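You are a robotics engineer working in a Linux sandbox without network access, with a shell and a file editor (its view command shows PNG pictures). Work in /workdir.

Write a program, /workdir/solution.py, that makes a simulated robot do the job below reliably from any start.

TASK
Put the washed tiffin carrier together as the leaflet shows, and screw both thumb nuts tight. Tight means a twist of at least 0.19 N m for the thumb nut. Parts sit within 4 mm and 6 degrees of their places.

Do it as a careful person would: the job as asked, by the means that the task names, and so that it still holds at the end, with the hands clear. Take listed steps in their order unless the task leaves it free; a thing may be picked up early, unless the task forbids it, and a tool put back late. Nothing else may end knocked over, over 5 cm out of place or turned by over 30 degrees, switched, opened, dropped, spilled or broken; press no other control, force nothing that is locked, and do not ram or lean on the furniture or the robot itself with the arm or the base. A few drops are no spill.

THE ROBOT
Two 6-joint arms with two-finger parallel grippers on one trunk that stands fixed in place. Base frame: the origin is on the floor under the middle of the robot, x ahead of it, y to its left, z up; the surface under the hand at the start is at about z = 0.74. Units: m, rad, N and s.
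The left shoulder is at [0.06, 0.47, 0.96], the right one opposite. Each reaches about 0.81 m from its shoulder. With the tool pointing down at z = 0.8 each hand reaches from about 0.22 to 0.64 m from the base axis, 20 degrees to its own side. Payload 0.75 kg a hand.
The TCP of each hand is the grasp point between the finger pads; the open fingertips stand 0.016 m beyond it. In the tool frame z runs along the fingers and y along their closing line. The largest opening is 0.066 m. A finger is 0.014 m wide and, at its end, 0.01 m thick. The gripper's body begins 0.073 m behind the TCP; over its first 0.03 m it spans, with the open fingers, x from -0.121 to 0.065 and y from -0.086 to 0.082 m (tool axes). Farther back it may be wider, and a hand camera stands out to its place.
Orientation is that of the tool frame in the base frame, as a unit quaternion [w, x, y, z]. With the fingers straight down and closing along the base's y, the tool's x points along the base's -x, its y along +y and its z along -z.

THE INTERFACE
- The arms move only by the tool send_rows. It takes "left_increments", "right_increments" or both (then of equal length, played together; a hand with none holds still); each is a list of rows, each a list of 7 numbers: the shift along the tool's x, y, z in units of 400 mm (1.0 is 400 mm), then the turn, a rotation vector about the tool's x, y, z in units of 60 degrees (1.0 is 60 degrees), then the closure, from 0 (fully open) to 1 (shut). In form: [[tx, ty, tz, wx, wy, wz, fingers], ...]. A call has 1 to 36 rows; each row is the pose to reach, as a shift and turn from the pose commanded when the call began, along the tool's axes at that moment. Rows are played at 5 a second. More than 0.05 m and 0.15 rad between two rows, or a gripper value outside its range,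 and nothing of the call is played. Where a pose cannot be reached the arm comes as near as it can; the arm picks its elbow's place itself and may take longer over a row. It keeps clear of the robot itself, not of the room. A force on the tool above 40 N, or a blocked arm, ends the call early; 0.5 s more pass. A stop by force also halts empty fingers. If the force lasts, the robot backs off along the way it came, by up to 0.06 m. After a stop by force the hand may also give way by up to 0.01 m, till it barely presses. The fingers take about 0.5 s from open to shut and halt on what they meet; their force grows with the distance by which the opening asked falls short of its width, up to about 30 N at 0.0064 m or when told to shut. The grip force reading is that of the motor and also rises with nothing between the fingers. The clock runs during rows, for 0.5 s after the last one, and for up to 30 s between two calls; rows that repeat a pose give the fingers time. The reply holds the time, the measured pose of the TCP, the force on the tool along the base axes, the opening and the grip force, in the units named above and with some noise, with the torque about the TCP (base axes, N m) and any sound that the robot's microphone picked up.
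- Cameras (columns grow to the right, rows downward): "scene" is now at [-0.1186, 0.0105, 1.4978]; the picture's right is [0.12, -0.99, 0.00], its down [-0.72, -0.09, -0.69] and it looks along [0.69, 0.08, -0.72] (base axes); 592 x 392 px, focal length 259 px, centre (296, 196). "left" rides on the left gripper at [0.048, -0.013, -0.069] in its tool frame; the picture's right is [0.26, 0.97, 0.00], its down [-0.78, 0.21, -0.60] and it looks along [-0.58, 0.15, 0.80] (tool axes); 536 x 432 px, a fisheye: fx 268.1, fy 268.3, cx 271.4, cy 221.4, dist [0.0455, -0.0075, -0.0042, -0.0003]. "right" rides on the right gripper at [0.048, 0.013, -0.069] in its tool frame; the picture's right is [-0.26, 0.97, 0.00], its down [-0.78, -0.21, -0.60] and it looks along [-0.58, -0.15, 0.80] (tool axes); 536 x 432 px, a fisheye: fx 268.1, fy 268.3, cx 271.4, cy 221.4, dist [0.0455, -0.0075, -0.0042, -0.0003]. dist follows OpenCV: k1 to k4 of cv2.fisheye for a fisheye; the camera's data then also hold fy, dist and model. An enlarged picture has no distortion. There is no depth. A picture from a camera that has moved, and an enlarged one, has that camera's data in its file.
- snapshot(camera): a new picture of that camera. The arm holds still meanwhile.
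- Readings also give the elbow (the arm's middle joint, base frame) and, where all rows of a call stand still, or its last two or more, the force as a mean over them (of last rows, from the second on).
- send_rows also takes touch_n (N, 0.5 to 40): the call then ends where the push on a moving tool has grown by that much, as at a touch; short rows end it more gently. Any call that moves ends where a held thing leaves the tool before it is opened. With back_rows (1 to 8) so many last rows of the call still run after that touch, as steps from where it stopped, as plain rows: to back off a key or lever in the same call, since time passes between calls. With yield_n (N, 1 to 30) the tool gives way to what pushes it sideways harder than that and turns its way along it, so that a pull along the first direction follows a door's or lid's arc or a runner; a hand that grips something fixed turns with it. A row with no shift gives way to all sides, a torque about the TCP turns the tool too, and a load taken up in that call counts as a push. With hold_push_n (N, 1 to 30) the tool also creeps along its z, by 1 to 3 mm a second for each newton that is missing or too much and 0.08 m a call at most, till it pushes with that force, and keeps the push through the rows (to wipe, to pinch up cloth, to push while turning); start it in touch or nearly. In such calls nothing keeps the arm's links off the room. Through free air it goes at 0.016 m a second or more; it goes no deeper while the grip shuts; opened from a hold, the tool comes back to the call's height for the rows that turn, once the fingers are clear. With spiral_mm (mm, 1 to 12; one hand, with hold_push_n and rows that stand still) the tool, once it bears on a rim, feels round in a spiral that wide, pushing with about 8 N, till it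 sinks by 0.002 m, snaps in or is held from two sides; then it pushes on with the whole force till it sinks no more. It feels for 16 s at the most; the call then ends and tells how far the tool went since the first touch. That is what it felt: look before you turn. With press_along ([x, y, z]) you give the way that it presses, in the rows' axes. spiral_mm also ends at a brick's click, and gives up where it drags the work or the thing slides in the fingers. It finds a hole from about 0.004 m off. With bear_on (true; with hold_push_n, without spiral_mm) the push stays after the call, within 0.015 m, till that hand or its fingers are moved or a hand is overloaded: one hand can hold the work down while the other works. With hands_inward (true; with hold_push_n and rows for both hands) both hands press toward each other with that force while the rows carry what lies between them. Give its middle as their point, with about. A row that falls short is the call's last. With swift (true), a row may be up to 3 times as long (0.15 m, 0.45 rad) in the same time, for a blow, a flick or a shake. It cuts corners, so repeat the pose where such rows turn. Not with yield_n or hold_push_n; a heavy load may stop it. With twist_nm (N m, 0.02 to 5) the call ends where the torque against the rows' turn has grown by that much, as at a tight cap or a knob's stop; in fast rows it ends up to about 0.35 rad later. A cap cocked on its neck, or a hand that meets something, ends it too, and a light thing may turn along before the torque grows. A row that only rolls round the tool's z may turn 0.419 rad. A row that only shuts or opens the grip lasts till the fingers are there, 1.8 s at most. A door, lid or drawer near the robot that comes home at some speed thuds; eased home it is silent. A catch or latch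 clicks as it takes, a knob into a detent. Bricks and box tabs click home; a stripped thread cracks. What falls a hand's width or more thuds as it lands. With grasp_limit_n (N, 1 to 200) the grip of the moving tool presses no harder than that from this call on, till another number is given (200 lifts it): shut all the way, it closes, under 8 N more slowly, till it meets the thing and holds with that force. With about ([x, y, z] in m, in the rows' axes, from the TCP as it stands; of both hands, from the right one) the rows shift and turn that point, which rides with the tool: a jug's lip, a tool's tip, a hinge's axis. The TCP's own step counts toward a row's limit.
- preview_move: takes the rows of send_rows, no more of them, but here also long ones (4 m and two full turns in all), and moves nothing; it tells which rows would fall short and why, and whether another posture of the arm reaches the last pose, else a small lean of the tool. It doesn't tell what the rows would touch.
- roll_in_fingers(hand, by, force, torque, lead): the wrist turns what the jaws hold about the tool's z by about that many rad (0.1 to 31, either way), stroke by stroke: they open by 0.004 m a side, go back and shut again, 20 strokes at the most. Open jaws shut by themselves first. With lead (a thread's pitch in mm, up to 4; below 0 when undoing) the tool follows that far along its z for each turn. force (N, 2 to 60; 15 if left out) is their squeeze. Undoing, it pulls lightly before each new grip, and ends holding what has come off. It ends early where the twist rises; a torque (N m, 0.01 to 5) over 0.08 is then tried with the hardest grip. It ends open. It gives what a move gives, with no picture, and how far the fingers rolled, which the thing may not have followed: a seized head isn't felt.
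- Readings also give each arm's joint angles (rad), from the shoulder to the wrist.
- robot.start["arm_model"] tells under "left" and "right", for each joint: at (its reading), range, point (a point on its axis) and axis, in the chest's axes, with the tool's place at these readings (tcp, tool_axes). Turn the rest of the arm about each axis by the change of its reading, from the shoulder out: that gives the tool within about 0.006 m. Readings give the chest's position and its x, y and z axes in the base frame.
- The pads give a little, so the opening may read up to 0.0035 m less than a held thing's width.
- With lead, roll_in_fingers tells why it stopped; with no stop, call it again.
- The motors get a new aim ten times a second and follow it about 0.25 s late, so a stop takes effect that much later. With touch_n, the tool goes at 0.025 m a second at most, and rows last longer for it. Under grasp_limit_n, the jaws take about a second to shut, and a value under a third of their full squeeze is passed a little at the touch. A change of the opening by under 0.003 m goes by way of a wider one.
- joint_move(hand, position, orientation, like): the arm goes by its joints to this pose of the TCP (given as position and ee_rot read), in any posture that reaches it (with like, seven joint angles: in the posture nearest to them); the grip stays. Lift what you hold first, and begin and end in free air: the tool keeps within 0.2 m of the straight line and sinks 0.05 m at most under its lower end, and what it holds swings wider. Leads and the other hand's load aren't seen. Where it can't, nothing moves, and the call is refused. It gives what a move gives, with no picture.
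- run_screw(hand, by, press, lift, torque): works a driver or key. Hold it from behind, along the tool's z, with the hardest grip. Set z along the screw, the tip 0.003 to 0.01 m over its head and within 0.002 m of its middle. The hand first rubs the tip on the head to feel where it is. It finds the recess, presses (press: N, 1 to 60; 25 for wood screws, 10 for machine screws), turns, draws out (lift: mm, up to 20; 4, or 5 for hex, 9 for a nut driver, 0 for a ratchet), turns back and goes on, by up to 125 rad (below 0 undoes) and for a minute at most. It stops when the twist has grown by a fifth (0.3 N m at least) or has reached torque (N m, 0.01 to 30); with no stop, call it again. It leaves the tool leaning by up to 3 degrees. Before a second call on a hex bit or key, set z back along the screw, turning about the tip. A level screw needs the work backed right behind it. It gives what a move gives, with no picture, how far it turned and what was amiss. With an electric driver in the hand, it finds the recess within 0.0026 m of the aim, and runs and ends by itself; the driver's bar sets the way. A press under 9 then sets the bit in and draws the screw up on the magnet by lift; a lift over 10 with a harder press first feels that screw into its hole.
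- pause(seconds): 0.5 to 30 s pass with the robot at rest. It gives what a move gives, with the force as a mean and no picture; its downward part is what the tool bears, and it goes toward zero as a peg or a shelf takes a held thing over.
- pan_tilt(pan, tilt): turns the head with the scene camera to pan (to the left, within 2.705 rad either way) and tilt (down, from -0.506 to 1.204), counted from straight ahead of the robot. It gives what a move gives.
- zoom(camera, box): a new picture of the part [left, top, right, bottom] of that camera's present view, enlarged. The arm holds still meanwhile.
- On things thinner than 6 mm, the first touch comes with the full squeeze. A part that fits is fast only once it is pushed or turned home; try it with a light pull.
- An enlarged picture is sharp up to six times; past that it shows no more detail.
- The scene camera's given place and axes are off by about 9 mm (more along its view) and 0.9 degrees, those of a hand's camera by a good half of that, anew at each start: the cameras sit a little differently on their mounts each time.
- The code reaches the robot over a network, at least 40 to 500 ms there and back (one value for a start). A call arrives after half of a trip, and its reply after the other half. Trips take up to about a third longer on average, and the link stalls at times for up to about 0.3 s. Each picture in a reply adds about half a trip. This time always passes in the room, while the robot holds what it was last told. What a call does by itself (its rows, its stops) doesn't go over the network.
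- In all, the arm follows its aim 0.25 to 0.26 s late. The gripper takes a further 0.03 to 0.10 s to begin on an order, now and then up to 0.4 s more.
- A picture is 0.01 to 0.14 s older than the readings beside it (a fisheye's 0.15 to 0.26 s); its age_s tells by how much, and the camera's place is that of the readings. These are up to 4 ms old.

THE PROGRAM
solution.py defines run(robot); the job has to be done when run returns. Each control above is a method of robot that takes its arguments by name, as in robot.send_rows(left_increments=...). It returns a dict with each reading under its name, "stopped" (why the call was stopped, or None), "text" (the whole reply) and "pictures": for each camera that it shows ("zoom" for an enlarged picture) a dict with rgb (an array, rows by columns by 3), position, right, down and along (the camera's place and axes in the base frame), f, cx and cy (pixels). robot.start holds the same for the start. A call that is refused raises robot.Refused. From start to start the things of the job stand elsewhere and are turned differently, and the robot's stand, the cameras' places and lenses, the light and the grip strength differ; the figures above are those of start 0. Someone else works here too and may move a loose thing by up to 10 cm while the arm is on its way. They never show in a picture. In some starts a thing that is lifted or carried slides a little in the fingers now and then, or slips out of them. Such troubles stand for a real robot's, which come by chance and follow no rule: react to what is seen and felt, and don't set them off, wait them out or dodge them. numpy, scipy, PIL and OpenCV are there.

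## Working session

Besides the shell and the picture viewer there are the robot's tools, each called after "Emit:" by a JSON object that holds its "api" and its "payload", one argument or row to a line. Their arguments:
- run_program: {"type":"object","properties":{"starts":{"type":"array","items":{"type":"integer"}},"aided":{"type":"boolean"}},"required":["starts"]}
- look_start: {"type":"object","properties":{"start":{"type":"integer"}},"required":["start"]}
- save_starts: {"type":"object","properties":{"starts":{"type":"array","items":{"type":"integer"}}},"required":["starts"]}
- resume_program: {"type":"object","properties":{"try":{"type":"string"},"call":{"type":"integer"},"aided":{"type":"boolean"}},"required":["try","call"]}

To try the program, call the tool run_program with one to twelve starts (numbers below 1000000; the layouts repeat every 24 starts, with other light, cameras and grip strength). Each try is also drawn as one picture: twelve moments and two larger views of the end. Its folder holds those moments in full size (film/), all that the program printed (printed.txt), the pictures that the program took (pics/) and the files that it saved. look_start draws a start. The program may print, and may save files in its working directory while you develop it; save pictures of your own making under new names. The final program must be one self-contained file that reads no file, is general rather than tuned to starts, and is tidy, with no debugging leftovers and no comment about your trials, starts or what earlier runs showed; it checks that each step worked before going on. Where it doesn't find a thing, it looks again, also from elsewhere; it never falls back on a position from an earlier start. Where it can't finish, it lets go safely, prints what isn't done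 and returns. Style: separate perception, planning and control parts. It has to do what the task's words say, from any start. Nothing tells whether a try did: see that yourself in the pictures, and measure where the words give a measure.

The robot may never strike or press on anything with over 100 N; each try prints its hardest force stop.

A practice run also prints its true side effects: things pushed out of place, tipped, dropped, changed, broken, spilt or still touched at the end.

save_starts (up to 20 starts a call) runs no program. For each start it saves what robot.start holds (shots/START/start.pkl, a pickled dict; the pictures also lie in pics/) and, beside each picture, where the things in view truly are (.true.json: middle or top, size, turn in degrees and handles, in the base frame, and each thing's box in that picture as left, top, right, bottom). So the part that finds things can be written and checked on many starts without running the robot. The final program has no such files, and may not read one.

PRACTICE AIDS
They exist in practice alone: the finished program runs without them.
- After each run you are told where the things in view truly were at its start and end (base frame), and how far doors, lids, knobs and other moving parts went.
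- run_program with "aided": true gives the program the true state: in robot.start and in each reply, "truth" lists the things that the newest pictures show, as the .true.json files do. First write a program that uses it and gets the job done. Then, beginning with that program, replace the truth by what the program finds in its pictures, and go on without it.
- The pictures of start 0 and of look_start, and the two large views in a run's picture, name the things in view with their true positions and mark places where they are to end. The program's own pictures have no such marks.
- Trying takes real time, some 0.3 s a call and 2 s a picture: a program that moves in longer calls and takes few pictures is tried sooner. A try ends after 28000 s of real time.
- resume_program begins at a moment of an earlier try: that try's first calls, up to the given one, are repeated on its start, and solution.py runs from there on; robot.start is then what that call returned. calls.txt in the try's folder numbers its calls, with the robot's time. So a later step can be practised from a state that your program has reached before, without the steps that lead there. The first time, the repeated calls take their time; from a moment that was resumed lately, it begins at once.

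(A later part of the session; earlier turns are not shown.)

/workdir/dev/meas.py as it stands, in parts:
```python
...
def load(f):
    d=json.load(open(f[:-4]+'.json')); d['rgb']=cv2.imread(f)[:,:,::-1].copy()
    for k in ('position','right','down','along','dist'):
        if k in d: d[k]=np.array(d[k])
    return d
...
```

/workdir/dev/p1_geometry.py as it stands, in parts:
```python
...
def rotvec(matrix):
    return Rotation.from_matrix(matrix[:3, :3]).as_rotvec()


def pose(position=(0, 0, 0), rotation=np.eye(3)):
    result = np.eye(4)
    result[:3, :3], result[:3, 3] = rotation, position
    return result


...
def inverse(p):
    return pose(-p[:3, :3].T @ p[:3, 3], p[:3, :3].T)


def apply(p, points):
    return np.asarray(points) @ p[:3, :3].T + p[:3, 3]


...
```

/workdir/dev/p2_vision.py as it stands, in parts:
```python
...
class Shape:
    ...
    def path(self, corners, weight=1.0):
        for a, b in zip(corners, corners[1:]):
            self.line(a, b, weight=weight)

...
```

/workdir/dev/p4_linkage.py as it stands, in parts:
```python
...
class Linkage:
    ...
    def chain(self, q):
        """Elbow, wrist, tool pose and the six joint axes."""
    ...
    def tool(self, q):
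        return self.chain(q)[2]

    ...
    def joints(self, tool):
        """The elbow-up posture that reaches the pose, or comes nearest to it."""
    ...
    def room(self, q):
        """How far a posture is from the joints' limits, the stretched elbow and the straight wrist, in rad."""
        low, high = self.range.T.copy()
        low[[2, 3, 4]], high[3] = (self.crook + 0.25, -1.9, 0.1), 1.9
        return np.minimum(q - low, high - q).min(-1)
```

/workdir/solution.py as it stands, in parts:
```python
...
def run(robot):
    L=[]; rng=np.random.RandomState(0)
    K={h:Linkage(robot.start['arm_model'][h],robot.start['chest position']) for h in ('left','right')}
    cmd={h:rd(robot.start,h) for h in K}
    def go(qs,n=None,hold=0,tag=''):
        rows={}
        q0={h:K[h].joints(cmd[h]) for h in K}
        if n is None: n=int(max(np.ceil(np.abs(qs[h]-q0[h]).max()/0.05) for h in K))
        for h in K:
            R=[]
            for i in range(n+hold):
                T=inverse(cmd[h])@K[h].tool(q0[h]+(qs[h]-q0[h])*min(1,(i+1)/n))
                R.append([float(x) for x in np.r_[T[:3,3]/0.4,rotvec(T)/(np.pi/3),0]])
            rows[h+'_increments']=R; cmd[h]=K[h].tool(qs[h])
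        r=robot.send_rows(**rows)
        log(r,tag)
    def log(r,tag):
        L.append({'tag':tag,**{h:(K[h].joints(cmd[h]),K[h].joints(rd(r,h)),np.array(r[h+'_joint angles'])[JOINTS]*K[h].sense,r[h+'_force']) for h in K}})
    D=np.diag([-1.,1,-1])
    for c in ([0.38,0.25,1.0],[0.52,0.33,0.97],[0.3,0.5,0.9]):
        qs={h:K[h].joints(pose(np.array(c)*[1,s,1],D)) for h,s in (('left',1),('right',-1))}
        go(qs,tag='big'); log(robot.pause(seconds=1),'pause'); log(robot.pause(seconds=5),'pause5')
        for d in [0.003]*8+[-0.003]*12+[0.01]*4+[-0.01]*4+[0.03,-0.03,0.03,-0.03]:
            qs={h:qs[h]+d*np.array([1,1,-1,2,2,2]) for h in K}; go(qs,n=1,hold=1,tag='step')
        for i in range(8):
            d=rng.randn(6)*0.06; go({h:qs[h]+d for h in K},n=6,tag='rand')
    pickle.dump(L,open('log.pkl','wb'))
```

```bash
cd /workdir; cat > tmp/j.py <<'EOF'
import pickle,numpy as np,sys
np.set_printoptions(precision=1,suppress=True,linewidth=200,formatter={'float':lambda x:f'{x:6.1f}'})
L=pickle.load(open('runs/009_start0/log.pkl','rb'))
p=None
for l in L[:46]:
    c,r,j,f=l['right']
    print(l['tag'].ljust(6),'dc',(c-p[0])*1000 if p else '','lag',(c-r)*1000,'ikdiff',np.abs(r-j).max().round(4),f); p=(c,r)
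EOF
python3 tmp/j.py
```

```text
big    dc  lag [  -2.7  -12.0    3.6   -4.6    1.8   -3.9] ikdiff 0.0024 [5.0, 3.5, 1.1]
pause  dc [   0.0    0.0    0.0    0.0    0.0    0.0] lag [  -1.9   -7.9   -2.8   -6.8    8.0   -0.7] ikdiff 0.0017 [5.9, 3.2, 0.4]
pause5 dc [   0.0    0.0    0.0    0.0    0.0    0.0] lag [  -1.3   -6.3   -5.6   -6.8    9.2   -2.1] ikdiff 0.0021 [4.5, 2.7, 0.3]
step   dc [   3.0    3.0   -3.0    6.0    6.0    6.0] lag [   2.8   -4.1   -6.6   -8.2    6.9    6.4] ikdiff 0.0022 [2.0, 0.8, -1.2]
step   dc [   3.0    3.0   -3.0    6.0    6.0    6.0] lag [   5.0   -0.7  -10.6   -5.7    8.6    6.1] ikdiff 0.0015 [-0.4, -0.3, -1.0]
step   dc [   3.0    3.0   -3.0    6.0    6.0    6.0] lag [   7.8    1.9  -12.5   -8.4    5.4    5.3] ikdiff 0.0008 [-1.5, -2.3, -2.3]
step   dc [   3.0    3.0   -3.0    6.0    6.0    6.0] lag [   8.6    5.1  -14.7   -7.5    6.5   11.9] ikdiff 0.0006 [-2.5, -2.6, -2.1]
step   dc [   3.0    3.0   -3.0    6.0    6.0    6.0] lag [   7.8    6.7  -16.3   -5.8   10.7    4.7] ikdiff 0.0022 [-2.9, -2.5, -2.3]
step   dc [   3.0    3.0   -3.0    6.0    6.0    6.0] lag [   9.5   10.5  -16.7   -8.4    4.7   10.6] ikdiff 0.0023 [-4.1, -3.4, -1.4]
step   dc [   3.0    3.0   -3.0    6.0    6.0    6.0] lag [   7.8   11.3  -14.8  -11.8    2.5   11.1] ikdiff 0.0021 [-4.5, -3.5, -2.5]
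step   dc [   3.0    3.0   -3.0    6.0    6.0    6.0] lag [   7.9   14.2  -17.2   -8.9    7.8    6.6] ikdiff 0.002 [-3.0, -2.8, -1.3]
step   dc [  -3.0   -3.0    3.0   -6.0   -6.0   -6.0] lag [   3.4    9.3  -12.0   -9.8    5.3    0.4] ikdiff 0.0022 [-0.7, -1.7, -1.3]
step   dc [  -3.0   -3.0    3.0   -6.0   -6.0   -6.0] lag [   0.9    6.2   -9.5  -12.8    0.1    0.4] ikdiff 0.0015 [-2.2, -0.9, 0.4]
step   dc [  -3.0   -3.0    3.0   -6.0   -6.0   -6.0] lag [  -1.5    1.8   -3.9  -11.6    2.5    2.1] ikdiff 0.0018 [2.0, 2.0, -0.2]
step   dc [  -3.0   -3.0    3.0   -6.0   -6.0   -6.0] lag [  -0.4   -0.3   -2.5  -13.9    2.0   -0.2] ikdiff 0.0014 [1.4, 1.3, 0.8]
step   dc [  -3.0   -3.0    3.0   -6.0   -6.0   -6.0] lag [  -0.6   -1.6   -3.6  -14.5    9.0    3.9] ikdiff 0.0015 [4.4, 4.1, 1.2]
step   dc [  -3.0   -3.0    3.0   -6.0   -6.0   -6.0] lag [   1.1   -5.4   -0.8  -17.1    1.6    0.0] ikdiff 0.0011 [4.0, 3.7, 1.1]
step   dc [  -3.0   -3.0    3.0   -6.0   -6.0   -6.0] lag [   0.1   -6.1   -1.7  -15.6    4.2    2.9] ikdiff 0.0018 [4.0, 3.8, 0.8]
step   dc [  -3.0   -3.0    3.0   -6.0   -6.0   -6.0] lag [  -0.1   -7.4   -1.1  -14.1    6.0   -1.6] ikdiff 0.0019 [5.4, 3.8, 1.3]
step   dc [  -3.0   -3.0    3.0   -6.0   -6.0   -6.0] lag [  -0.2   -6.9   -1.3  -13.9    5.1    4.2] ikdiff 0.0011 [4.0, 3.2, 0.6]
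step   dc [  -3.0   -3.0    3.0   -6.0   -6.0   -6.0] lag [   0.7   -8.2    1.1  -15.3    4.6   -0.7] ikdiff 0.0011 [4.7, 4.1, 0.1]
step   dc [  -3.0   -3.0    3.0   -6.0   -6.0   -6.0] lag [  -0.3   -5.2   -1.4  -14.0    5.3    0.0] ikdiff 0.0029 [4.4, 3.0, 0.1]
step   dc [  -3.0   -3.0    3.0   -6.0   -6.0   -6.0] lag [   0.4   -4.2   -4.9  -15.6    8.4   -3.2] ikdiff 0.0021 [3.0, 2.7, -0.4]
step   dc [  10.0   10.0  -10.0   20.0   20.0   20.0] lag [   9.6    5.1  -12.4   -9.1    6.6   10.5] ikdiff 0.0026 [-1.3, -2.0, -0.2]
step   dc [  10.0   10.0  -10.0   20.0   20.0   20.0] lag [   8.0   12.5  -15.5   -7.3    3.3   13.8] ikdiff 0.0012 [-5.6, -4.0, -2.7]
step   dc [  10.0   10.0  -10.0   20.0   20.0   20.0] lag [   6.9   13.2  -18.6   -7.4    5.6    7.8] ikdiff 0.0021 [-4.9, -2.7, -1.5]
step   dc [  10.0   10.0  -10.0   20.0   20.0   20.0] lag [   6.2   14.2  -18.6   -4.4   10.0    7.3] ikdiff 0.0016 [-5.2, -4.2, -2.3]
step   dc [ -10.0  -10.0   10.0  -20.0  -20.0  -20.0] lag [   1.2    3.2   -6.1  -12.1    4.1    0.7] ikdiff 0.002 [0.7, 0.6, 0.1]
step   dc [ -10.0  -10.0   10.0  -20.0  -20.0  -20.0] lag [   0.2   -5.8   -1.3  -14.3    5.0    1.4] ikdiff 0.0015 [5.1, 3.1, 0.2]
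step   dc [ -10.0  -10.0   10.0  -20.0  -20.0  -20.0] lag [  -0.1   -5.8   -1.5  -13.0    4.5    1.5] ikdiff 0.0014 [5.2, 4.2, 1.7]
step   dc [ -10.0  -10.0   10.0  -20.0  -20.0  -20.0] lag [  -0.6   -6.8   -0.5   -8.8    2.1   -5.5] ikdiff 0.002 [5.2, 3.9, 1.2]
step   dc [  30.0   30.0  -30.0   60.0   60.0   60.0] lag [   6.6   12.0  -17.5   -3.4    7.8    6.9] ikdiff 0.0017 [-4.6, -3.8, -2.2]
step   dc [ -30.0  -30.0   30.0  -60.0  -60.0  -60.0] lag [   0.8   -7.5    1.1  -10.5    2.4   -1.8] ikdiff 0.0017 [5.0, 3.8, 0.7]
step   dc [  30.0   30.0  -30.0   60.0   60.0   60.0] lag [   7.2   14.7  -15.6   -4.5    1.6    9.4] ikdiff 0.0015 [-4.7, -4.6, -1.4]
step   dc [ -30.0  -30.0   30.0  -60.0  -60.0  -60.0] lag [  -0.7   -8.5    1.5  -14.4    0.8   -2.5] ikdiff 0.0014 [5.7, 3.9, 1.1]
rand   dc [ 105.8   24.0   58.7  134.5  112.1  -58.6] lag [   7.6   13.5   -0.3   -2.2   10.3    0.8] ikdiff 0.0021 [1.7, 0.9, 2.2]
rand   dc [ -48.8  -33.1  -64.9 -109.8 -103.4  145.9] lag [   1.3   -4.7  -19.5  -12.7    6.0   14.1] ikdiff 0.002 [-0.1, 0.2, -3.4]
rand   dc [ -11.3   16.4   32.8   -4.6   81.0  -99.6] lag [  -2.3    9.4    1.4   -8.0    8.9   -1.6] ikdiff 0.003 [1.2, 2.0, 1.4]
rand   dc [ -26.9  -58.5 -179.8   19.2  -37.8  -32.2] lag [   1.0   -4.7  -22.1   -9.7    4.2   -0.2] ikdiff 0.0019 [-0.6, 0.8, -2.5]
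rand   dc [ 117.4  -36.0  155.9  -50.4   40.1  132.7] lag [  10.4   -1.5   -1.9  -10.5   10.7   11.8] ikdiff 0.0017 [4.8, 2.8, 1.6]
rand   dc [-126.9  110.0  -56.0 -107.6 -112.8  -78.8] lag [   0.3   12.2  -16.7  -15.8   -0.8   -6.6] ikdiff 0.0019 [-5.6, -2.8, -2.1]
rand   dc [  64.5   49.5   30.0  100.7  -42.0  -94.6] lag [   7.3   10.4    2.0   -6.3    3.2   -3.9] ikdiff 0.0011 [0.9, 0.7, 2.5]
rand   dc [-176.2   44.9   -7.3   -8.1  -12.3  131.9] lag [   2.3   10.9   -8.8  -14.9    6.6   13.9] ikdiff 0.0017 [-1.8, -1.5, 0.6]
big    dc [-192.4  228.0 -369.5   50.3  154.3 -329.4] lag [   2.8   12.0  -25.2  -15.3   11.5   -1.2] ikdiff 0.0032 [-7.5, -2.5, -1.6]
pause  dc [   0.0    0.0    0.0    0.0    0.0    0.0] lag [   2.8   11.0  -22.8  -15.3   10.1   -1.2] ikdiff 0.0019 [-6.1, -1.4, -1.3]
pause5 dc [   0.0    0.0    0.0    0.0    0.0    0.0] lag [   3.0    8.9  -18.4  -15.3    7.9   -3.1] ikdiff 0.0013 [-4.9, -1.1, -0.9]
```

```bash
cd /workdir; python3 - <<'EOF'
s=open('solution.py').read()
i=s.index("    D=np.diag")
s=s[:i]+'''    D=np.diag([-1.,1,-1])
    for h in K:
        cmd[h]=pose(cmd[h][:3,3]+[0,0,0.01],D)
        r=robot.joint_move(hand=h,position=[float(x) for x in cmd[h][:3,3]],orientation=[0,0,1,0]); print(r['text'])
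    log(r,'jm')
    for i in range(45):
        while 1:
            c=rng.uniform([0.25,0.2,0.9],[0.56,0.6,1.05]); R=rot(rng.randn(3)*[0.25,0.25,0])@rot(EZ*rng.uniform(-1,1))@D
            if c[1]<0.3 and c[2]<1.0: continue
            qs={'left':K['left'].joints(pose(c,R))}; qs['right']=qs['left']*[-1,1,1,-1,1,-1]
            if K['left'].room(qs['left'])>0.25: break
        s=rng.choice([-1,1],6)*0.04
        go({h:qs[h]-s for h in K},tag='big'); go(qs,n=4,tag='slow'); go({h:qs[h]-s for h in K},n=4,tag='slow')
    pickle.dump((L,K),open('log.pkl','wb'))
'''
s=s.replace("np.abs(qs[h]-q0[h]).max()/0.05) for h in K))","np.abs(qs[h]-q0[h]).max()/0.05) for h in K)); n=min(n,36)").replace("r=robot.send_rows(**rows)","r=robot.send_rows(**rows,swift=tag=='big')")
open('solution.py','w').write(s)
EOF
```

```text
(no output)
```

Emit:
{"api": "run_program", "payload": {
  "starts": [0,3,19]
}}

```text
start 0: the program ran to its end; ended at 374 s after 137 calls; force stops 0; side effects: none; picture: runs/010_start0/film.png
truly, at the start (base frame, m): carrier frame middle [0.379, 0.065, 0.841], turned -90.0 degrees; food tin middle [0.56, -0.151, 0.777], turned 89.0 degrees; food tin middle [0.264, 0.29, 0.777], turned -68.0 degrees; food tin middle [0.539, 0.342, 0.777], turned 63.0 degrees; tin lid middle [0.274, -0.193, 0.766], turned 95.0 degrees; carrying handle middle [0.524, 0.065, 0.786], turned -87.0 degrees; thumb nut middle [0.248, -0.093, 0.758], turned 86.0 degrees; thumb nut middle [0.22, 0.145, 0.758], turned -110.0 degrees; brown draining board middle [0.399, 0.065, 0.745], turned -90.0 degrees; tiffin carrier leaflet middle [0.767, 0.111, 0.873], turned -87.0 degrees
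truly, at the end (base frame, m): carrier frame middle [0.379, 0.065, 0.841], turned -90.0 degrees; food tin middle [0.56, -0.151, 0.777], turned 89.0 degrees; food tin middle [0.264, 0.29, 0.777], turned -68.0 degrees; food tin middle [0.539, 0.342, 0.777], turned 63.0 degrees; tin lid middle [0.274, -0.193, 0.766], turned 95.0 degrees; carrying handle middle [0.524, 0.065, 0.786], turned -87.0 degrees; thumb nut middle [0.248, -0.093, 0.758], turned 86.0 degrees; thumb nut middle [0.22, 0.145, 0.758], turned -110.0 degrees
time_s: 0.9
left_position: [0.3728, 0.189, 1.0071]
left_ee_rot: [-0.008, 0.002, 1.0, 0.007]
left_force: [3.0, -2.8, 0.7]
left_wrist_torque: [-0.07, -0.05, -0.05]
left_gripper_width: 0.0662
left_finger_force: 0.1
left_joint angles: [0.731, 0.23, 0.0, 1.447, 0.0, 1.485, 0.728]
left_elbow: [0.1511, 0.3853, 1.2395]
right_position: [0.343, -0.0775, 1.0013]
right_ee_rot: [-0.007, -0.004, 1.0, -0.01]
right_force: [-0.8, -2.4, -1.1]
right_wrist_torque: [0.1, -0.03, 0.01]
right_gripper_width: 0.066
right_finger_force: 0.1
right_joint angles: [0.946, 0.469, 0.0, 1.101, 0.002, 1.595, 0.937]
right_elbow: [0.1669, -0.3171, 1.2008]
chest position: [-0.0001, 0.0001, 0.9599]
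chest axes: [[1.0, 0.0, 0.0], [0.0, 1.0, 0.0], [0.0, 0.0, 1.0]]
head pan, tilt: [0.119, 0.81]
time_s: 1.8
left_position: [0.3727, 0.189, 1.0071]
left_ee_rot: [-0.008, 0.002, 1.0, 0.007]
left_force: [1.9, -1.5, 0.1]
left_wrist_torque: [-0.09, -0.03, -0.02]
left_gripper_width: 0.0662
left_finger_force: 0.1
left_joint angles: [0.731, 0.229, 0.0, 1.447, 0.0, 1.485, 0.728]
left_elbow: [0.1511, 0.3853, 1.2395]
right_position: [0.343, -0.0774, 1.0005]
right_ee_rot: [-0.007, -0.002, 1.0, -0.01]
right_force: [3.6, 4.4, 2.1]
right_wrist_torque: [-0.02, 0.02, 0.04]
right_gripper_width: 0.066
right_finger_force: 0.0
right_joint angles: [0.946, 0.469, 0.0, 1.103, 0.002, 1.593, 0.941]
right_elbow: [0.1669, -0.3171, 1.2008]
chest position: [-0.0001, 0.0001, 0.9599]
chest axes: [[1.0, 0.0, 0.0], [0.0, 1.0, 0.0], [0.0, 0.0, 1.0]]
head pan, tilt: [0.119, 0.81]

start 3: the program ran to its end; ended at 356 s after 137 calls; force stops 0; side effects: none; picture: runs/010_start3/film.png
truly, at the start (base frame, m): carrier frame middle [0.423, 0.004, 0.841], turned -89.0 degrees; food tin middle [0.553, -0.311, 0.777], turned -38.0 degrees; food tin middle [0.322, 0.197, 0.777], turned -75.0 degrees; food tin middle [0.551, 0.254, 0.777], turned 91.0 degrees; tin lid middle [0.353, -0.25, 0.766], turned 70.0 degrees; carrying handle middle [0.579, 0.048, 0.786], turned -81.0 degrees; thumb nut middle [0.328, -0.109, 0.758], turned 78.0 degrees; thumb nut middle [0.525, -0.03, 0.758], turned -171.0 degrees; brown draining board middle [0.443, 0.005, 0.745], turned -89.0 degrees; tiffin carrier leaflet middle [0.767, 0.048, 0.873], turned -90.0 degrees
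truly, at the end (base frame, m): carrier frame middle [0.423, 0.004, 0.841], turned -89.0 degrees; food tin middle [0.553, -0.311, 0.777], turned -38.0 degrees; food tin middle [0.322, 0.197, 0.777], turned -75.0 degrees; food tin middle [0.551, 0.254, 0.777], turned 91.0 degrees; tin lid middle [0.353, -0.25, 0.766], turned 70.0 degrees; carrying handle middle [0.579, 0.048, 0.786], turned -81.0 degrees; thumb nut middle [0.328, -0.109, 0.758], turned 78.0 degrees; thumb nut middle [0.525, -0.03, 0.758], turned -171.0 degrees
time_s: 0.8
left_position: [0.3429, 0.0801, 0.9637]
left_ee_rot: [-0.008, 0.002, 1.0, 0.01]
left_force: [3.5, -5.1, 0.8]
left_wrist_torque: [0.08, 0.04, -0.06]
left_gripper_width: 0.066
left_finger_force: 0.1
left_joint angles: [0.942, 0.471, 0.0, 1.223, 0.002, 1.471, 0.937]
left_elbow: [0.1714, 0.3182, 1.1982]
right_position: [0.4089, -0.2572, 1.0167]
right_ee_rot: [-0.009, -0.001, 1.0, -0.005]
right_force: [1.8, 1.5, -0.1]
right_wrist_torque: [-0.08, 0.0, 0.01]
right_gripper_width: 0.0659
right_finger_force: 0.1
right_joint angles: [0.548, 0.185, 0.0, 1.478, 0.0, 1.499, 0.545]
right_elbow: [0.1559, -0.4115, 1.2442]
chest position: [-0.0001, -0.0001, 0.96]
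chest axes: [[1.0, 0.0, 0.0], [0.0, 1.0, 0.0], [0.0, 0.0, 1.0]]
head pan, tilt: [-0.148, 1.061]
time_s: 1.7
left_position: [0.3428, 0.0802, 0.9626]
left_ee_rot: [-0.008, 0.001, 1.0, 0.011]
left_force: [3.1, -4.5, 1.7]
left_wrist_torque: [0.03, 0.04, -0.06]
left_gripper_width: 0.066
left_finger_force: 0.0
left_joint angles: [0.942, 0.471, 0.0, 1.227, 0.002, 1.47, 0.939]
left_elbow: [0.1714, 0.3182, 1.1982]
right_position: [0.4085, -0.2575, 1.0166]
right_ee_rot: [-0.01, -0.001, 1.0, -0.005]
right_force: [2.0, 1.5, -0.6]
right_wrist_torque: [-0.02, -0.05, 0.01]
right_gripper_width: 0.0659
right_finger_force: 0.2
right_joint angles: [0.548, 0.185, 0.0, 1.478, 0.0, 1.501, 0.545]
right_elbow: [0.1559, -0.4115, 1.2442]
chest position: [-0.0001, -0.0001, 0.96]
chest axes: [[1.0, 0.0, 0.0], [0.0, 1.0, 0.0], [0.0, 0.0, 1.0]]
head pan, tilt: [-0.148, 1.061]

start 19: the program ran to its end; ended at 350 s after 137 calls; force stops 0; side effects: none; picture: runs/010_start19/film.png
truly, at the start (base frame, m): carrier frame middle [0.425, 0.018, 0.841], turned -90.0 degrees; food tin middle [0.536, -0.297, 0.777], turned -77.0 degrees; food tin middle [0.321, 0.308, 0.777], turned -99.0 degrees; food tin middle [0.571, 0.246, 0.777], turned -145.0 degrees; tin lid middle [0.355, -0.263, 0.766], turned -11.0 degrees; carrying handle middle [0.599, -0.002, 0.786], turned -143.0 degrees; thumb nut middle [0.29, 0.127, 0.758], turned 159.0 degrees; thumb nut middle [0.29, -0.001, 0.758], turned 88.0 degrees; brown draining board middle [0.445, 0.018, 0.745], turned -90.0 degrees
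truly, at the end (base frame, m): carrier frame middle [0.425, 0.018, 0.841], turned -90.0 degrees; food tin middle [0.536, -0.297, 0.777], turned -77.0 degrees; food tin middle [0.321, 0.308, 0.777], turned -99.0 degrees; food tin middle [0.571, 0.246, 0.777], turned -145.0 degrees; tin lid middle [0.355, -0.263, 0.766], turned -11.0 degrees; carrying handle middle [0.599, -0.002, 0.786], turned -143.0 degrees; thumb nut middle [0.29, 0.127, 0.758], turned 159.0 degrees; thumb nut middle [0.29, -0.001, 0.758], turned 88.0 degrees
time_s: 0.8
left_position: [0.3899, 0.219, 1.025]
left_ee_rot: [-0.009, 0.001, 1.0, 0.007]
left_force: [1.7, -0.9, 0.3]
left_wrist_torque: [-0.02, -0.05, 0.02]
left_gripper_width: 0.0659
left_finger_force: 0.0
left_joint angles: [0.649, 0.206, 0.0, 1.421, 0.0, 1.538, 0.648]
left_elbow: [0.1545, 0.3993, 1.2412]
right_position: [0.332, -0.1211, 1.0198]
right_ee_rot: [-0.004, -0.002, 1.0, -0.01]
right_force: [0.6, 0.1, 1.1]
right_wrist_torque: [-0.02, 0.05, 0.05]
right_gripper_width: 0.0661
right_finger_force: 0.1
right_joint angles: [0.911, 0.304, 0.0, 1.297, -0.003, 1.562, 0.906]
right_elbow: [0.1482, -0.3523, 1.2255]
chest position: [0.0, -0.0001, 0.9601]
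chest axes: [[1.0, 0.0, 0.0], [0.0, 1.0, 0.0], [0.0, 0.0, 1.0]]
head pan, tilt: [-0.007, 0.836]
time_s: 1.6
left_position: [0.3898, 0.219, 1.025]
left_ee_rot: [-0.009, 0.001, 1.0, 0.007]
left_force: [2.2, -0.9, 0.7]
left_wrist_torque: [0.0, -0.09, 0.04]
left_gripper_width: 0.0659
left_finger_force: 0.1
left_joint angles: [0.649, 0.206, 0.0, 1.421, 0.0, 1.538, 0.648]
left_elbow: [0.1545, 0.3993, 1.2412]
right_position: [0.331, -0.1219, 1.0199]
right_ee_rot: [-0.007, -0.002, 1.0, -0.011]
right_force: [-1.7, -2.9, -2.1]
right_wrist_torque: [0.05, -0.06, 0.04]
right_gripper_width: 0.0661
right_finger_force: 0.0
right_joint angles: [0.911, 0.304, 0.0, 1.297, -0.002, 1.569, 0.906]
right_elbow: [0.1482, -0.3523, 1.2255]
chest position: [0.0, -0.0001, 0.9601]
chest axes: [[1.0, 0.0, 0.0], [0.0, 1.0, 0.0], [0.0, 0.0, 1.0]]
head pan, tilt: [-0.007, 0.836]
```

```bash
cd /workdir; cat > tmp/j.py <<'EOF'
import pickle,numpy as np,sys
sys.path.insert(0,'dev')
from p4_linkage import *
np.set_printoptions(precision=1,suppress=True,linewidth=200,formatter={'float':lambda x:f'{x:6.1f}'})
def grav(K,q):
    e,w,t,ax=K.chain(q); s=K.shoulder
    org=[s,s,e,w,w,w]; out=np.zeros(6)
    for m,p,upto in ((0.8,s+(e-s)*0.7,2),(0.75,e+(w-e)*0.55,3),(0.7,apply(t,[-0.02,0,-0.115]),6)):
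        for j in range(upto): out[j]+=np.cross(p-org[j],[0,0,m*9.81])@ax[j]
    return out
for st in (0,3,19):
  L,K=pickle.load(open(f'runs/010_start{st}/log.pkl','rb'))
  for h in K:
    X=[];Y=[];G=[]
    for a,b in zip(L,L[1:]):
        if b['tag']=='slow':
            X.append(np.sign(b[h][0]-a[h][0])); Y.append((b[h][0]-b[h][1])*1000); G.append(grav(K[h],b[h][1]))
    X,Y,G=map(np.array,(X,Y,G)); out=[]
    for j in range(6):
        A=np.c_[X[:,j],X[:,j]*np.abs(G[:,j]),G[:,j],np.ones(len(X))]
        c=np.linalg.lstsq(A,Y[:,j],rcond=1e-6)[0]; out.append(f'{c} sd {np.std(Y[:,j]-A@c):.1f} g {G[:,j].mean():.2f}+-{G[:,j].std():.2f}')
    print(st,h); print('\n'.join(out))
EOF
python3 tmp/j.py
```

```text
0 left
[   6.2    0.0    0.0   -0.0] sd 1.9 g 0.00+-0.00
[   3.7    1.4    2.7   -1.7] sd 1.8 g -4.50+-1.53
[   7.6   -0.0    3.3    0.7] sd 2.4 g -3.19+-0.21
[   2.1    3.4    9.9   -0.1] sd 2.2 g 0.01+-0.16
[   2.8    0.1    9.8    1.3] sd 2.7 g -0.09+-0.12
[   4.1   73.2  -14.8   -0.4] sd 2.9 g -0.00+-0.03
0 right
[   4.7    0.0    0.0    0.2] sd 1.9 g 0.00+-0.00
[   2.6    1.5    2.6   -1.6] sd 1.8 g -4.50+-1.53
[   0.6    2.7    2.7    0.0] sd 2.4 g -3.19+-0.21
[   2.7    3.9   12.2   -0.1] sd 2.6 g -0.01+-0.15
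[   2.4   -4.3   11.2    0.1] sd 2.5 g -0.09+-0.12
[   5.6   -5.3   -8.5    0.4] sd 3.9 g 0.00+-0.03
3 left
[   4.7    0.0    0.0   -0.3] sd 2.3 g 0.00+-0.00
[   2.5    1.5    2.8   -0.3] sd 2.0 g -4.50+-1.53
[   3.2    1.8    4.7    5.3] sd 2.7 g -3.19+-0.21
[   2.5    2.2   11.7   -0.5] sd 2.5 g 0.01+-0.16
[   2.4   -2.1    8.1    0.3] sd 2.9 g -0.09+-0.12
[   5.9   13.8   -0.1   -0.4] sd 3.6 g -0.00+-0.03
3 right
[   6.1    0.0    0.0    0.5] sd 2.4 g 0.00+-0.00
[   3.1    1.3    2.8   -0.6] sd 2.1 g -4.50+-1.53
[   5.6    0.8    4.7    5.3] sd 2.7 g -3.19+-0.21
[   2.4    2.8   12.6    0.4] sd 2.5 g -0.01+-0.15
[   1.1    3.8    3.2    0.4] sd 2.7 g -0.09+-0.12
[   5.0   32.9   17.2    0.0] sd 3.5 g 0.00+-0.03
19 left
[   5.0    0.0    0.0    0.2] sd 2.7 g 0.00+-0.00
[   2.5    1.5    2.7   -1.5] sd 2.8 g -4.50+-1.53
[  10.8   -0.6    1.9   -3.7] sd 3.6 g -3.19+-0.21
[   3.0    2.1   10.7   -0.3] sd 2.3 g 0.01+-0.16
[   2.9   -6.5   11.3    1.2] sd 3.6 g -0.09+-0.12
[   3.6   44.2   15.0    0.3] sd 3.8 g -0.00+-0.03
19 right
[   4.8    0.0    0.0    0.2] sd 2.8 g 0.00+-0.00
[   4.3    1.1    2.8    0.1] sd 2.8 g -4.50+-1.53
[   0.1    2.4    2.4   -1.9] sd 3.2 g -3.19+-0.21
[   2.6    0.2   13.3    0.4] sd 2.8 g -0.01+-0.15
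[   1.7    3.7   10.9   -0.0] sd 3.1 g -0.09+-0.12
[   4.9   -4.4   10.0    0.5] sd 3.6 g 0.00+-0.03
```

```bash
cd /workdir; cat >> tmp/j.py <<'EOF'
print()
for st in (0,19):
  L,K=pickle.load(open(f'runs/010_start{st}/log.pkl','rb'))
  h='left'
  for i in range(1,40,3):
    a,b,c=L[i:i+3]; s=np.sign(b[h][0]-a[h][0])
    lb,lc=(b[h][0]-b[h][1])*1000,(c[h][0]-c[h][1])*1000
    print('f',(lb-lc)*s/2,'mid',(lb+lc)/2-grav(K[h],b[h][1])*[0,2.9,3,11,10,0], 'jr',(b[h][2]-b[h][1])*1000)
EOF
python3 tmp/j.py | tail -27
```

```text
f [   5.1   10.5    8.5    2.0    2.6    6.3] mid [   0.0   -0.0    0.7   -0.8   -0.4   -1.6] jr [  -0.8    1.1   -0.5   -1.5    0.8    0.1]
f [   5.7    9.1    9.3    3.0    1.0    3.0] mid [  -0.8    0.1   -0.3    1.2    1.0   -0.4] jr [  -0.2   -0.3    1.1   -1.4   -0.8    0.8]
f [   5.3    6.1    9.2    2.6    1.7    7.4] mid [   0.6   -0.4    0.1    0.9   -0.9   -1.9] jr [   1.4   -1.1    0.2   -0.9   -0.9    1.8]
f [   6.0    9.7    8.8    2.3    2.6    5.8] mid [  -1.1    0.8   -1.8   -0.6    4.3   -0.5] jr [  -0.6    0.1    0.8    0.6   -0.9    1.8]
f [   4.0    9.7    8.1    1.0    1.9    0.2] mid [   0.5   -0.9   -0.5   -0.6    1.7    0.8] jr [   0.3    0.3   -0.7   -0.1    1.1    1.1]
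f [   8.6    9.4    5.0    4.0    6.2    6.4] mid [   0.2   -2.7   -1.3    0.2    0.0    0.8] jr [  -0.2   -1.3    0.5    0.1   -0.2    1.3]
f [   7.4    7.3    7.7    3.0    2.3    3.9] mid [   2.7    1.8   -2.8   -1.9    4.1    1.1] jr [  -0.1    1.3   -0.5    1.1    2.1   -0.1]
f [   4.2    5.3    6.3    0.9    3.3    9.7] mid [   1.7   -0.4   -2.4   -1.7    3.1    2.7] jr [   0.6   -0.5    1.2   -0.9   -0.5   -0.1]
f [   4.6   11.7    8.4    3.9    1.9    7.5] mid [  -0.1    1.6   -1.7    1.9    3.0   -1.9] jr [  -0.5    0.2    0.9   -0.2    0.0   -0.3]
f [   8.2    6.0    8.8    4.2    0.6    3.8] mid [   1.9    0.7   -0.3   -1.6    1.7    1.9] jr [   2.9   -1.4   -0.2   -1.7    1.2    3.2]
f [   7.7    9.3    8.9    5.0    3.7    6.0] mid [   0.1    0.0   -1.7    0.4    2.9   -0.2] jr [   0.9   -0.0   -1.2   -0.2    1.8    1.0]
f [   4.8   11.1    8.5    3.0    2.2    8.2] mid [   1.1   -0.0   -0.8   -0.9    0.7   -1.9] jr [  -0.3   -0.0    0.5    0.2   -1.5   -0.2]
f [   5.6    9.3    7.4    1.4    5.8    5.0] mid [  -0.6   -1.3   -0.0   -1.1    1.0   -2.8] jr [   0.3   -0.2    0.9    0.1    2.3    1.9]
f [   4.8    7.9   13.4    3.5   -2.4    4.8] mid [   0.0   -0.4    1.5   -0.6    0.8    0.3] jr [   0.9   -0.7   -2.0   -2.0    2.2   -0.3]
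f [   4.3   10.8    7.4    0.5    5.0    3.9] mid [   0.5   -2.6    0.2   -1.0    0.7    2.7] jr [   0.1   -0.9    0.6   -0.2    0.6    0.7]
f [   4.4    5.9   10.9    2.4    0.2    5.3] mid [  -2.3    0.4   -1.8   -2.2    1.4   -0.3] jr [   0.8   -0.1   -1.1    0.1    1.6    1.9]
f [   6.0    5.8   13.9    4.4    0.9    3.5] mid [   4.7   -1.8    1.7   -1.3    0.4    5.8] jr [  -0.4    0.6   -1.4    0.0    1.1   -0.8]
f [   5.5   10.7    7.9    0.4   -1.4    3.1] mid [  -1.1   -2.4   -1.1    2.6    3.0   -4.8] jr [  -1.3   -0.3    0.2   -1.3   -0.3   -1.1]
f [   4.9    4.8    9.9    5.6    1.2    1.6] mid [   5.5    6.1   -4.1   -2.5    3.5    7.5] jr [  -0.9    1.5   -0.8    1.0    1.1   -0.5]
f [   6.6    7.4    7.1    3.3   -2.5    5.5] mid [  -1.8   -0.3   -2.0    0.2    3.7   -0.1] jr [  -1.2    0.8   -0.2    0.4    0.5   -0.2]
f [   5.6    8.8    8.9    5.0    4.0    3.9] mid [   0.5   -0.8    0.3   -1.9    2.8   -1.7] jr [  -1.5    0.9   -1.7   -1.2    0.6    1.1]
f [   5.8    9.7    7.9    3.6    4.5    8.3] mid [   3.2   -1.0    2.2   -1.5   -1.1    2.6] jr [  -0.9   -1.6    0.9    0.7   -1.2   -0.6]
f [   5.4    3.1   10.6    4.4    0.9    3.3] mid [  -0.5    1.9    1.3    0.7   -2.6   -3.0] jr [  -1.4    2.0   -1.2   -0.4    2.4   -0.8]
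f [   6.0    9.1    9.9    4.1    2.7    7.1] mid [  -1.5   -2.1    2.6    1.5    0.9    0.5] jr [  -0.0   -1.0   -1.6   -0.0    1.6    2.3]
f [   4.1   11.0    6.5    3.4   -1.4    5.9] mid [   1.1    2.4   -6.8    1.3    7.1    1.4] jr [   0.4    0.3   -1.0    0.5    0.1    2.9]
f [   2.9    5.7    5.8    3.6    6.3    2.6] mid [  -2.1    1.4   -3.8   -3.5    2.1   -1.2] jr [   0.7    1.3   -0.3   -2.9    0.8    3.2]
```

```bash
cd /workdir; python3 - <<'EOF'
s=open('solution.py').read()
i=s.index("    for i in range(45):")
s=s[:i].replace("; print(r['text'])","")+'''    def play(shares,q0,dq,tag):
        rows={}
        for h in K:
            R=[]
            for f in shares:
                P=K[h].tool(q0[h]+dq[h]*f); T=inverse(cmd[h])@P
                R.append([float(x) for x in np.r_[T[:3,3]/0.4,rotvec(T)/(np.pi/3),0]])
            rows[h+'_increments']=R; cmd[h]=P
        log(robot.send_rows(**rows),tag)
    qs={h:K[h].joints(pose(np.array([0.4,0.15,1.02])*[1,s,1],D)) for h,s in (('left',1),('right',-1))}
    go(qs); dq={h:np.array([-.03,-.04,-.04,-.03,.03,-.03]) for h in K}
    for tag,sh in (('fast',[1,1,.75,.5,.25,0]),('hold',[1,1,.75,.5,.25,0,0,0,0]),('ease',[1,1,.7,.45,.25,.12,.05,.02,0]),('slow',[1,1]+list(np.linspace(1,0,16))),('relax',[1,1,.7,.45,.25,.12,.05,0,0,0,.15,.15])):
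        for i in range(8): play(sh,qs,dq,tag)
    for i in range(8): play([0.15],qs,dq,'still')
    pickle.dump((L,K),open('log.pkl','wb'))
'''
open('solution.py','w').write(s)
EOF
cat > tmp/j2.py <<'EOF'
import pickle,numpy as np,sys,glob
sys.path.insert(0,'dev')
from p4_linkage import *
np.set_printoptions(precision=1,suppress=True,linewidth=200,formatter={'float':lambda x:f'{x:6.1f}'})
for f in sorted(glob.glob('runs/011_*/log.pkl')):
  L,K=pickle.load(open(f,'rb'))
  for h in K:
    for tag in ('fast','hold','ease','slow','relax','still'):
        Y=np.array([(l[h][0]-l[h][1])*1000 for l in L if l['tag']==tag]); P=np.array([K[h].tool(l[h][1])[:3,3]*1000 for l in L if l['tag']==tag])
        print(f[8:-8],h,tag.ljust(6),Y.mean(0),Y.std(0),P.std(0))
EOF
```

```text
(no output)
```

Emit:
{"api": "run_program", "payload": {
  "starts": [0,19]
}}

```text
start 0: the program ran to its end; ended at 128 s after 51 calls; force stops 0; side effects: none; picture: runs/011_start0/film.png
truly, at the start (base frame, m): carrier frame middle [0.379, 0.065, 0.841], turned -90.0 degrees; food tin middle [0.56, -0.151, 0.777], turned 89.0 degrees; food tin middle [0.264, 0.29, 0.777], turned -68.0 degrees; food tin middle [0.539, 0.342, 0.777], turned 63.0 degrees; tin lid middle [0.274, -0.193, 0.766], turned 95.0 degrees; carrying handle middle [0.524, 0.065, 0.786], turned -87.0 degrees; thumb nut middle [0.248, -0.093, 0.758], turned 86.0 degrees; thumb nut middle [0.22, 0.145, 0.758], turned -110.0 degrees; brown draining board middle [0.399, 0.065, 0.745], turned -90.0 degrees; tiffin carrier leaflet middle [0.767, 0.111, 0.873], turned -87.0 degrees
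truly, at the end (base frame, m): carrier frame middle [0.379, 0.065, 0.841], turned -90.0 degrees; food tin middle [0.56, -0.151, 0.777], turned 89.0 degrees; food tin middle [0.264, 0.29, 0.777], turned -68.0 degrees; food tin middle [0.539, 0.342, 0.777], turned 63.0 degrees; tin lid middle [0.274, -0.193, 0.766], turned 95.0 degrees; carrying handle middle [0.524, 0.065, 0.786], turned -87.0 degrees; thumb nut middle [0.248, -0.093, 0.758], turned 86.0 degrees; thumb nut middle [0.22, 0.145, 0.758], turned -110.0 degrees; brown draining board middle [0.399, 0.065, 0.745], turned -90.0 degrees; tiffin carrier leaflet middle [0.767, 0.111, 0.873], turned -87.0 degrees

start 19: the program ran to its end; ended at 119 s after 51 calls; force stops 0; side effects: none; picture: runs/011_start19/film.png
truly, at the start (base frame, m): carrier frame middle [0.425, 0.018, 0.841], turned -90.0 degrees; food tin middle [0.536, -0.297, 0.777], turned -77.0 degrees; food tin middle [0.321, 0.308, 0.777], turned -99.0 degrees; food tin middle [0.571, 0.246, 0.777], turned -145.0 degrees; tin lid middle [0.355, -0.263, 0.766], turned -11.0 degrees; carrying handle middle [0.599, -0.002, 0.786], turned -143.0 degrees; thumb nut middle [0.29, 0.127, 0.758], turned 159.0 degrees; thumb nut middle [0.29, -0.001, 0.758], turned 88.0 degrees; brown draining board middle [0.445, 0.018, 0.745], turned -90.0 degrees
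truly, at the end (base frame, m): carrier frame middle [0.425, 0.018, 0.841], turned -90.0 degrees; food tin middle [0.536, -0.297, 0.777], turned -77.0 degrees; food tin middle [0.321, 0.308, 0.777], turned -99.0 degrees; food tin middle [0.571, 0.246, 0.777], turned -145.0 degrees; tin lid middle [0.355, -0.263, 0.766], turned -11.0 degrees; carrying handle middle [0.599, -0.002, 0.786], turned -143.0 degrees; thumb nut middle [0.29, 0.127, 0.758], turned 159.0 degrees; thumb nut middle [0.29, -0.001, 0.758], turned 88.0 degrees; brown draining board middle [0.445, 0.018, 0.745], turned -90.0 degrees
```

```bash
cd /workdir; python3 tmp/j2.py
```

```text
_start0 left fast   [   5.9   -4.5   -4.7    1.7   -0.6    4.6] [   1.5    2.8    4.0    2.1    2.6    3.6] [   0.5    0.4    0.3]
_start0 left hold   [   5.4   -5.9   -5.5    1.1    0.7    4.1] [   1.4    3.2    3.9    1.2    2.6    3.0] [   0.6    0.5    0.6]
_start0 left ease   [   6.6   -5.3   -5.1    1.9    1.1    4.4] [   0.5    1.4    2.3    1.0    2.4    2.0] [   0.2    0.2    0.4]
_start0 left slow   [   6.6   -5.3   -6.2    1.5    1.6    1.9] [   0.9    0.9    1.6    1.5    1.1    1.1] [   0.4    0.2    0.1]
_start0 left relax  [   1.5  -11.7  -11.3   -0.7   -0.9   -0.5] [   1.2    1.6    2.9    1.4    1.3    1.1] [   0.4    0.6    0.3]
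_start0 left still  [   0.2  -11.9  -11.5    0.7   -1.1    0.2] [   0.1    0.4    0.7    0.0    0.2    0.1] [   0.1    0.1    0.0]
_start0 right fast   [   4.4   -6.4   -2.7    1.7    0.4    4.9] [   1.1    1.9    3.4    0.9    3.4    3.8] [   0.4    0.4    0.3]
_start0 right hold   [   4.7   -5.6   -4.5    1.4    1.3    4.5] [   1.3    1.6    2.0    0.9    1.8    0.9] [   0.4    0.4    0.3]
_start0 right ease   [   5.4   -6.0   -5.5    1.4    3.1    3.9] [   1.0    1.2    2.6    1.3    2.2    2.1] [   0.4    0.2    0.5]
_start0 right slow   [   5.3   -4.6   -5.2    2.0    2.5    3.0] [   0.6    1.6    2.8    1.2    2.1    1.6] [   0.3    0.3    0.3]
_start0 right relax  [   0.5  -13.3  -11.5   -2.9    1.1   -1.5] [   0.8    1.8    2.9    1.5    2.9    2.4] [   0.6    0.4    0.9]
_start0 right still  [   0.6  -11.1  -14.9   -2.5    3.0    0.6] [   0.0    0.6    1.2    0.0    0.7    0.0] [   0.1    0.1    0.1]
_start19 left fast   [   4.1   -5.6   -4.5    2.1    1.0    1.9] [   2.8    2.6    5.6    2.2    4.1    4.1] [   0.9    0.7    0.6]
_start19 left hold   [   4.9   -6.8   -4.1    1.8   -1.2    4.2] [   1.4    4.2    7.2    1.8    5.5    3.1] [   0.6    0.8    0.6]
_start19 left ease   [   5.5   -5.9   -6.2    1.4    3.1    3.2] [   1.0    2.1    3.5    1.9    2.8    2.4] [   0.7    0.4    0.8]
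_start19 left slow   [   3.9   -6.7   -4.8    3.6    1.9    0.2] [   1.2    2.5    5.4    1.5    3.7    2.4] [   0.4    0.7    0.6]
_start19 left relax  [   1.1  -13.0  -13.8   -1.3   -0.5   -0.9] [   1.0    1.6    2.7    2.1    3.5    1.8] [   0.7    0.6    1.2]
_start19 left still  [  -0.3  -12.1  -16.8   -2.1    7.2   -2.3] [   0.0    0.1    0.3    0.0    0.3    0.0] [   0.0    0.0    0.1]
_start19 right fast   [   5.2   -5.8   -5.1    2.0    0.1    5.5] [   1.8    4.7    8.2    1.8    5.4    3.5] [   1.1    0.8    0.8]
_start19 right hold   [   4.4   -6.5   -3.3    1.4   -0.0    4.1] [   1.7    3.2    5.2    1.7    3.3    2.3] [   0.7    1.1    0.6]
_start19 right ease   [   5.3   -4.0   -8.2    1.9    3.6    3.8] [   0.8    1.6    3.6    1.4    3.1    2.5] [   0.2    0.2    0.7]
_start19 right slow   [   5.7   -4.0   -9.6    2.1    3.8    3.5] [   1.6    2.1    2.8    1.4    2.6    2.4] [   0.6    0.3    1.0]
_start19 right relax  [   0.2  -11.9  -12.4    0.1    2.2   -0.6] [   1.5    2.0    4.3    2.0    2.2    1.9] [   0.7    1.0    0.5]
_start19 right still  [   1.5   -8.3  -20.2   -2.4    2.6    1.5] [   0.1    0.5    1.3    0.0    0.8    0.1] [   0.1    0.1    0.1]
```

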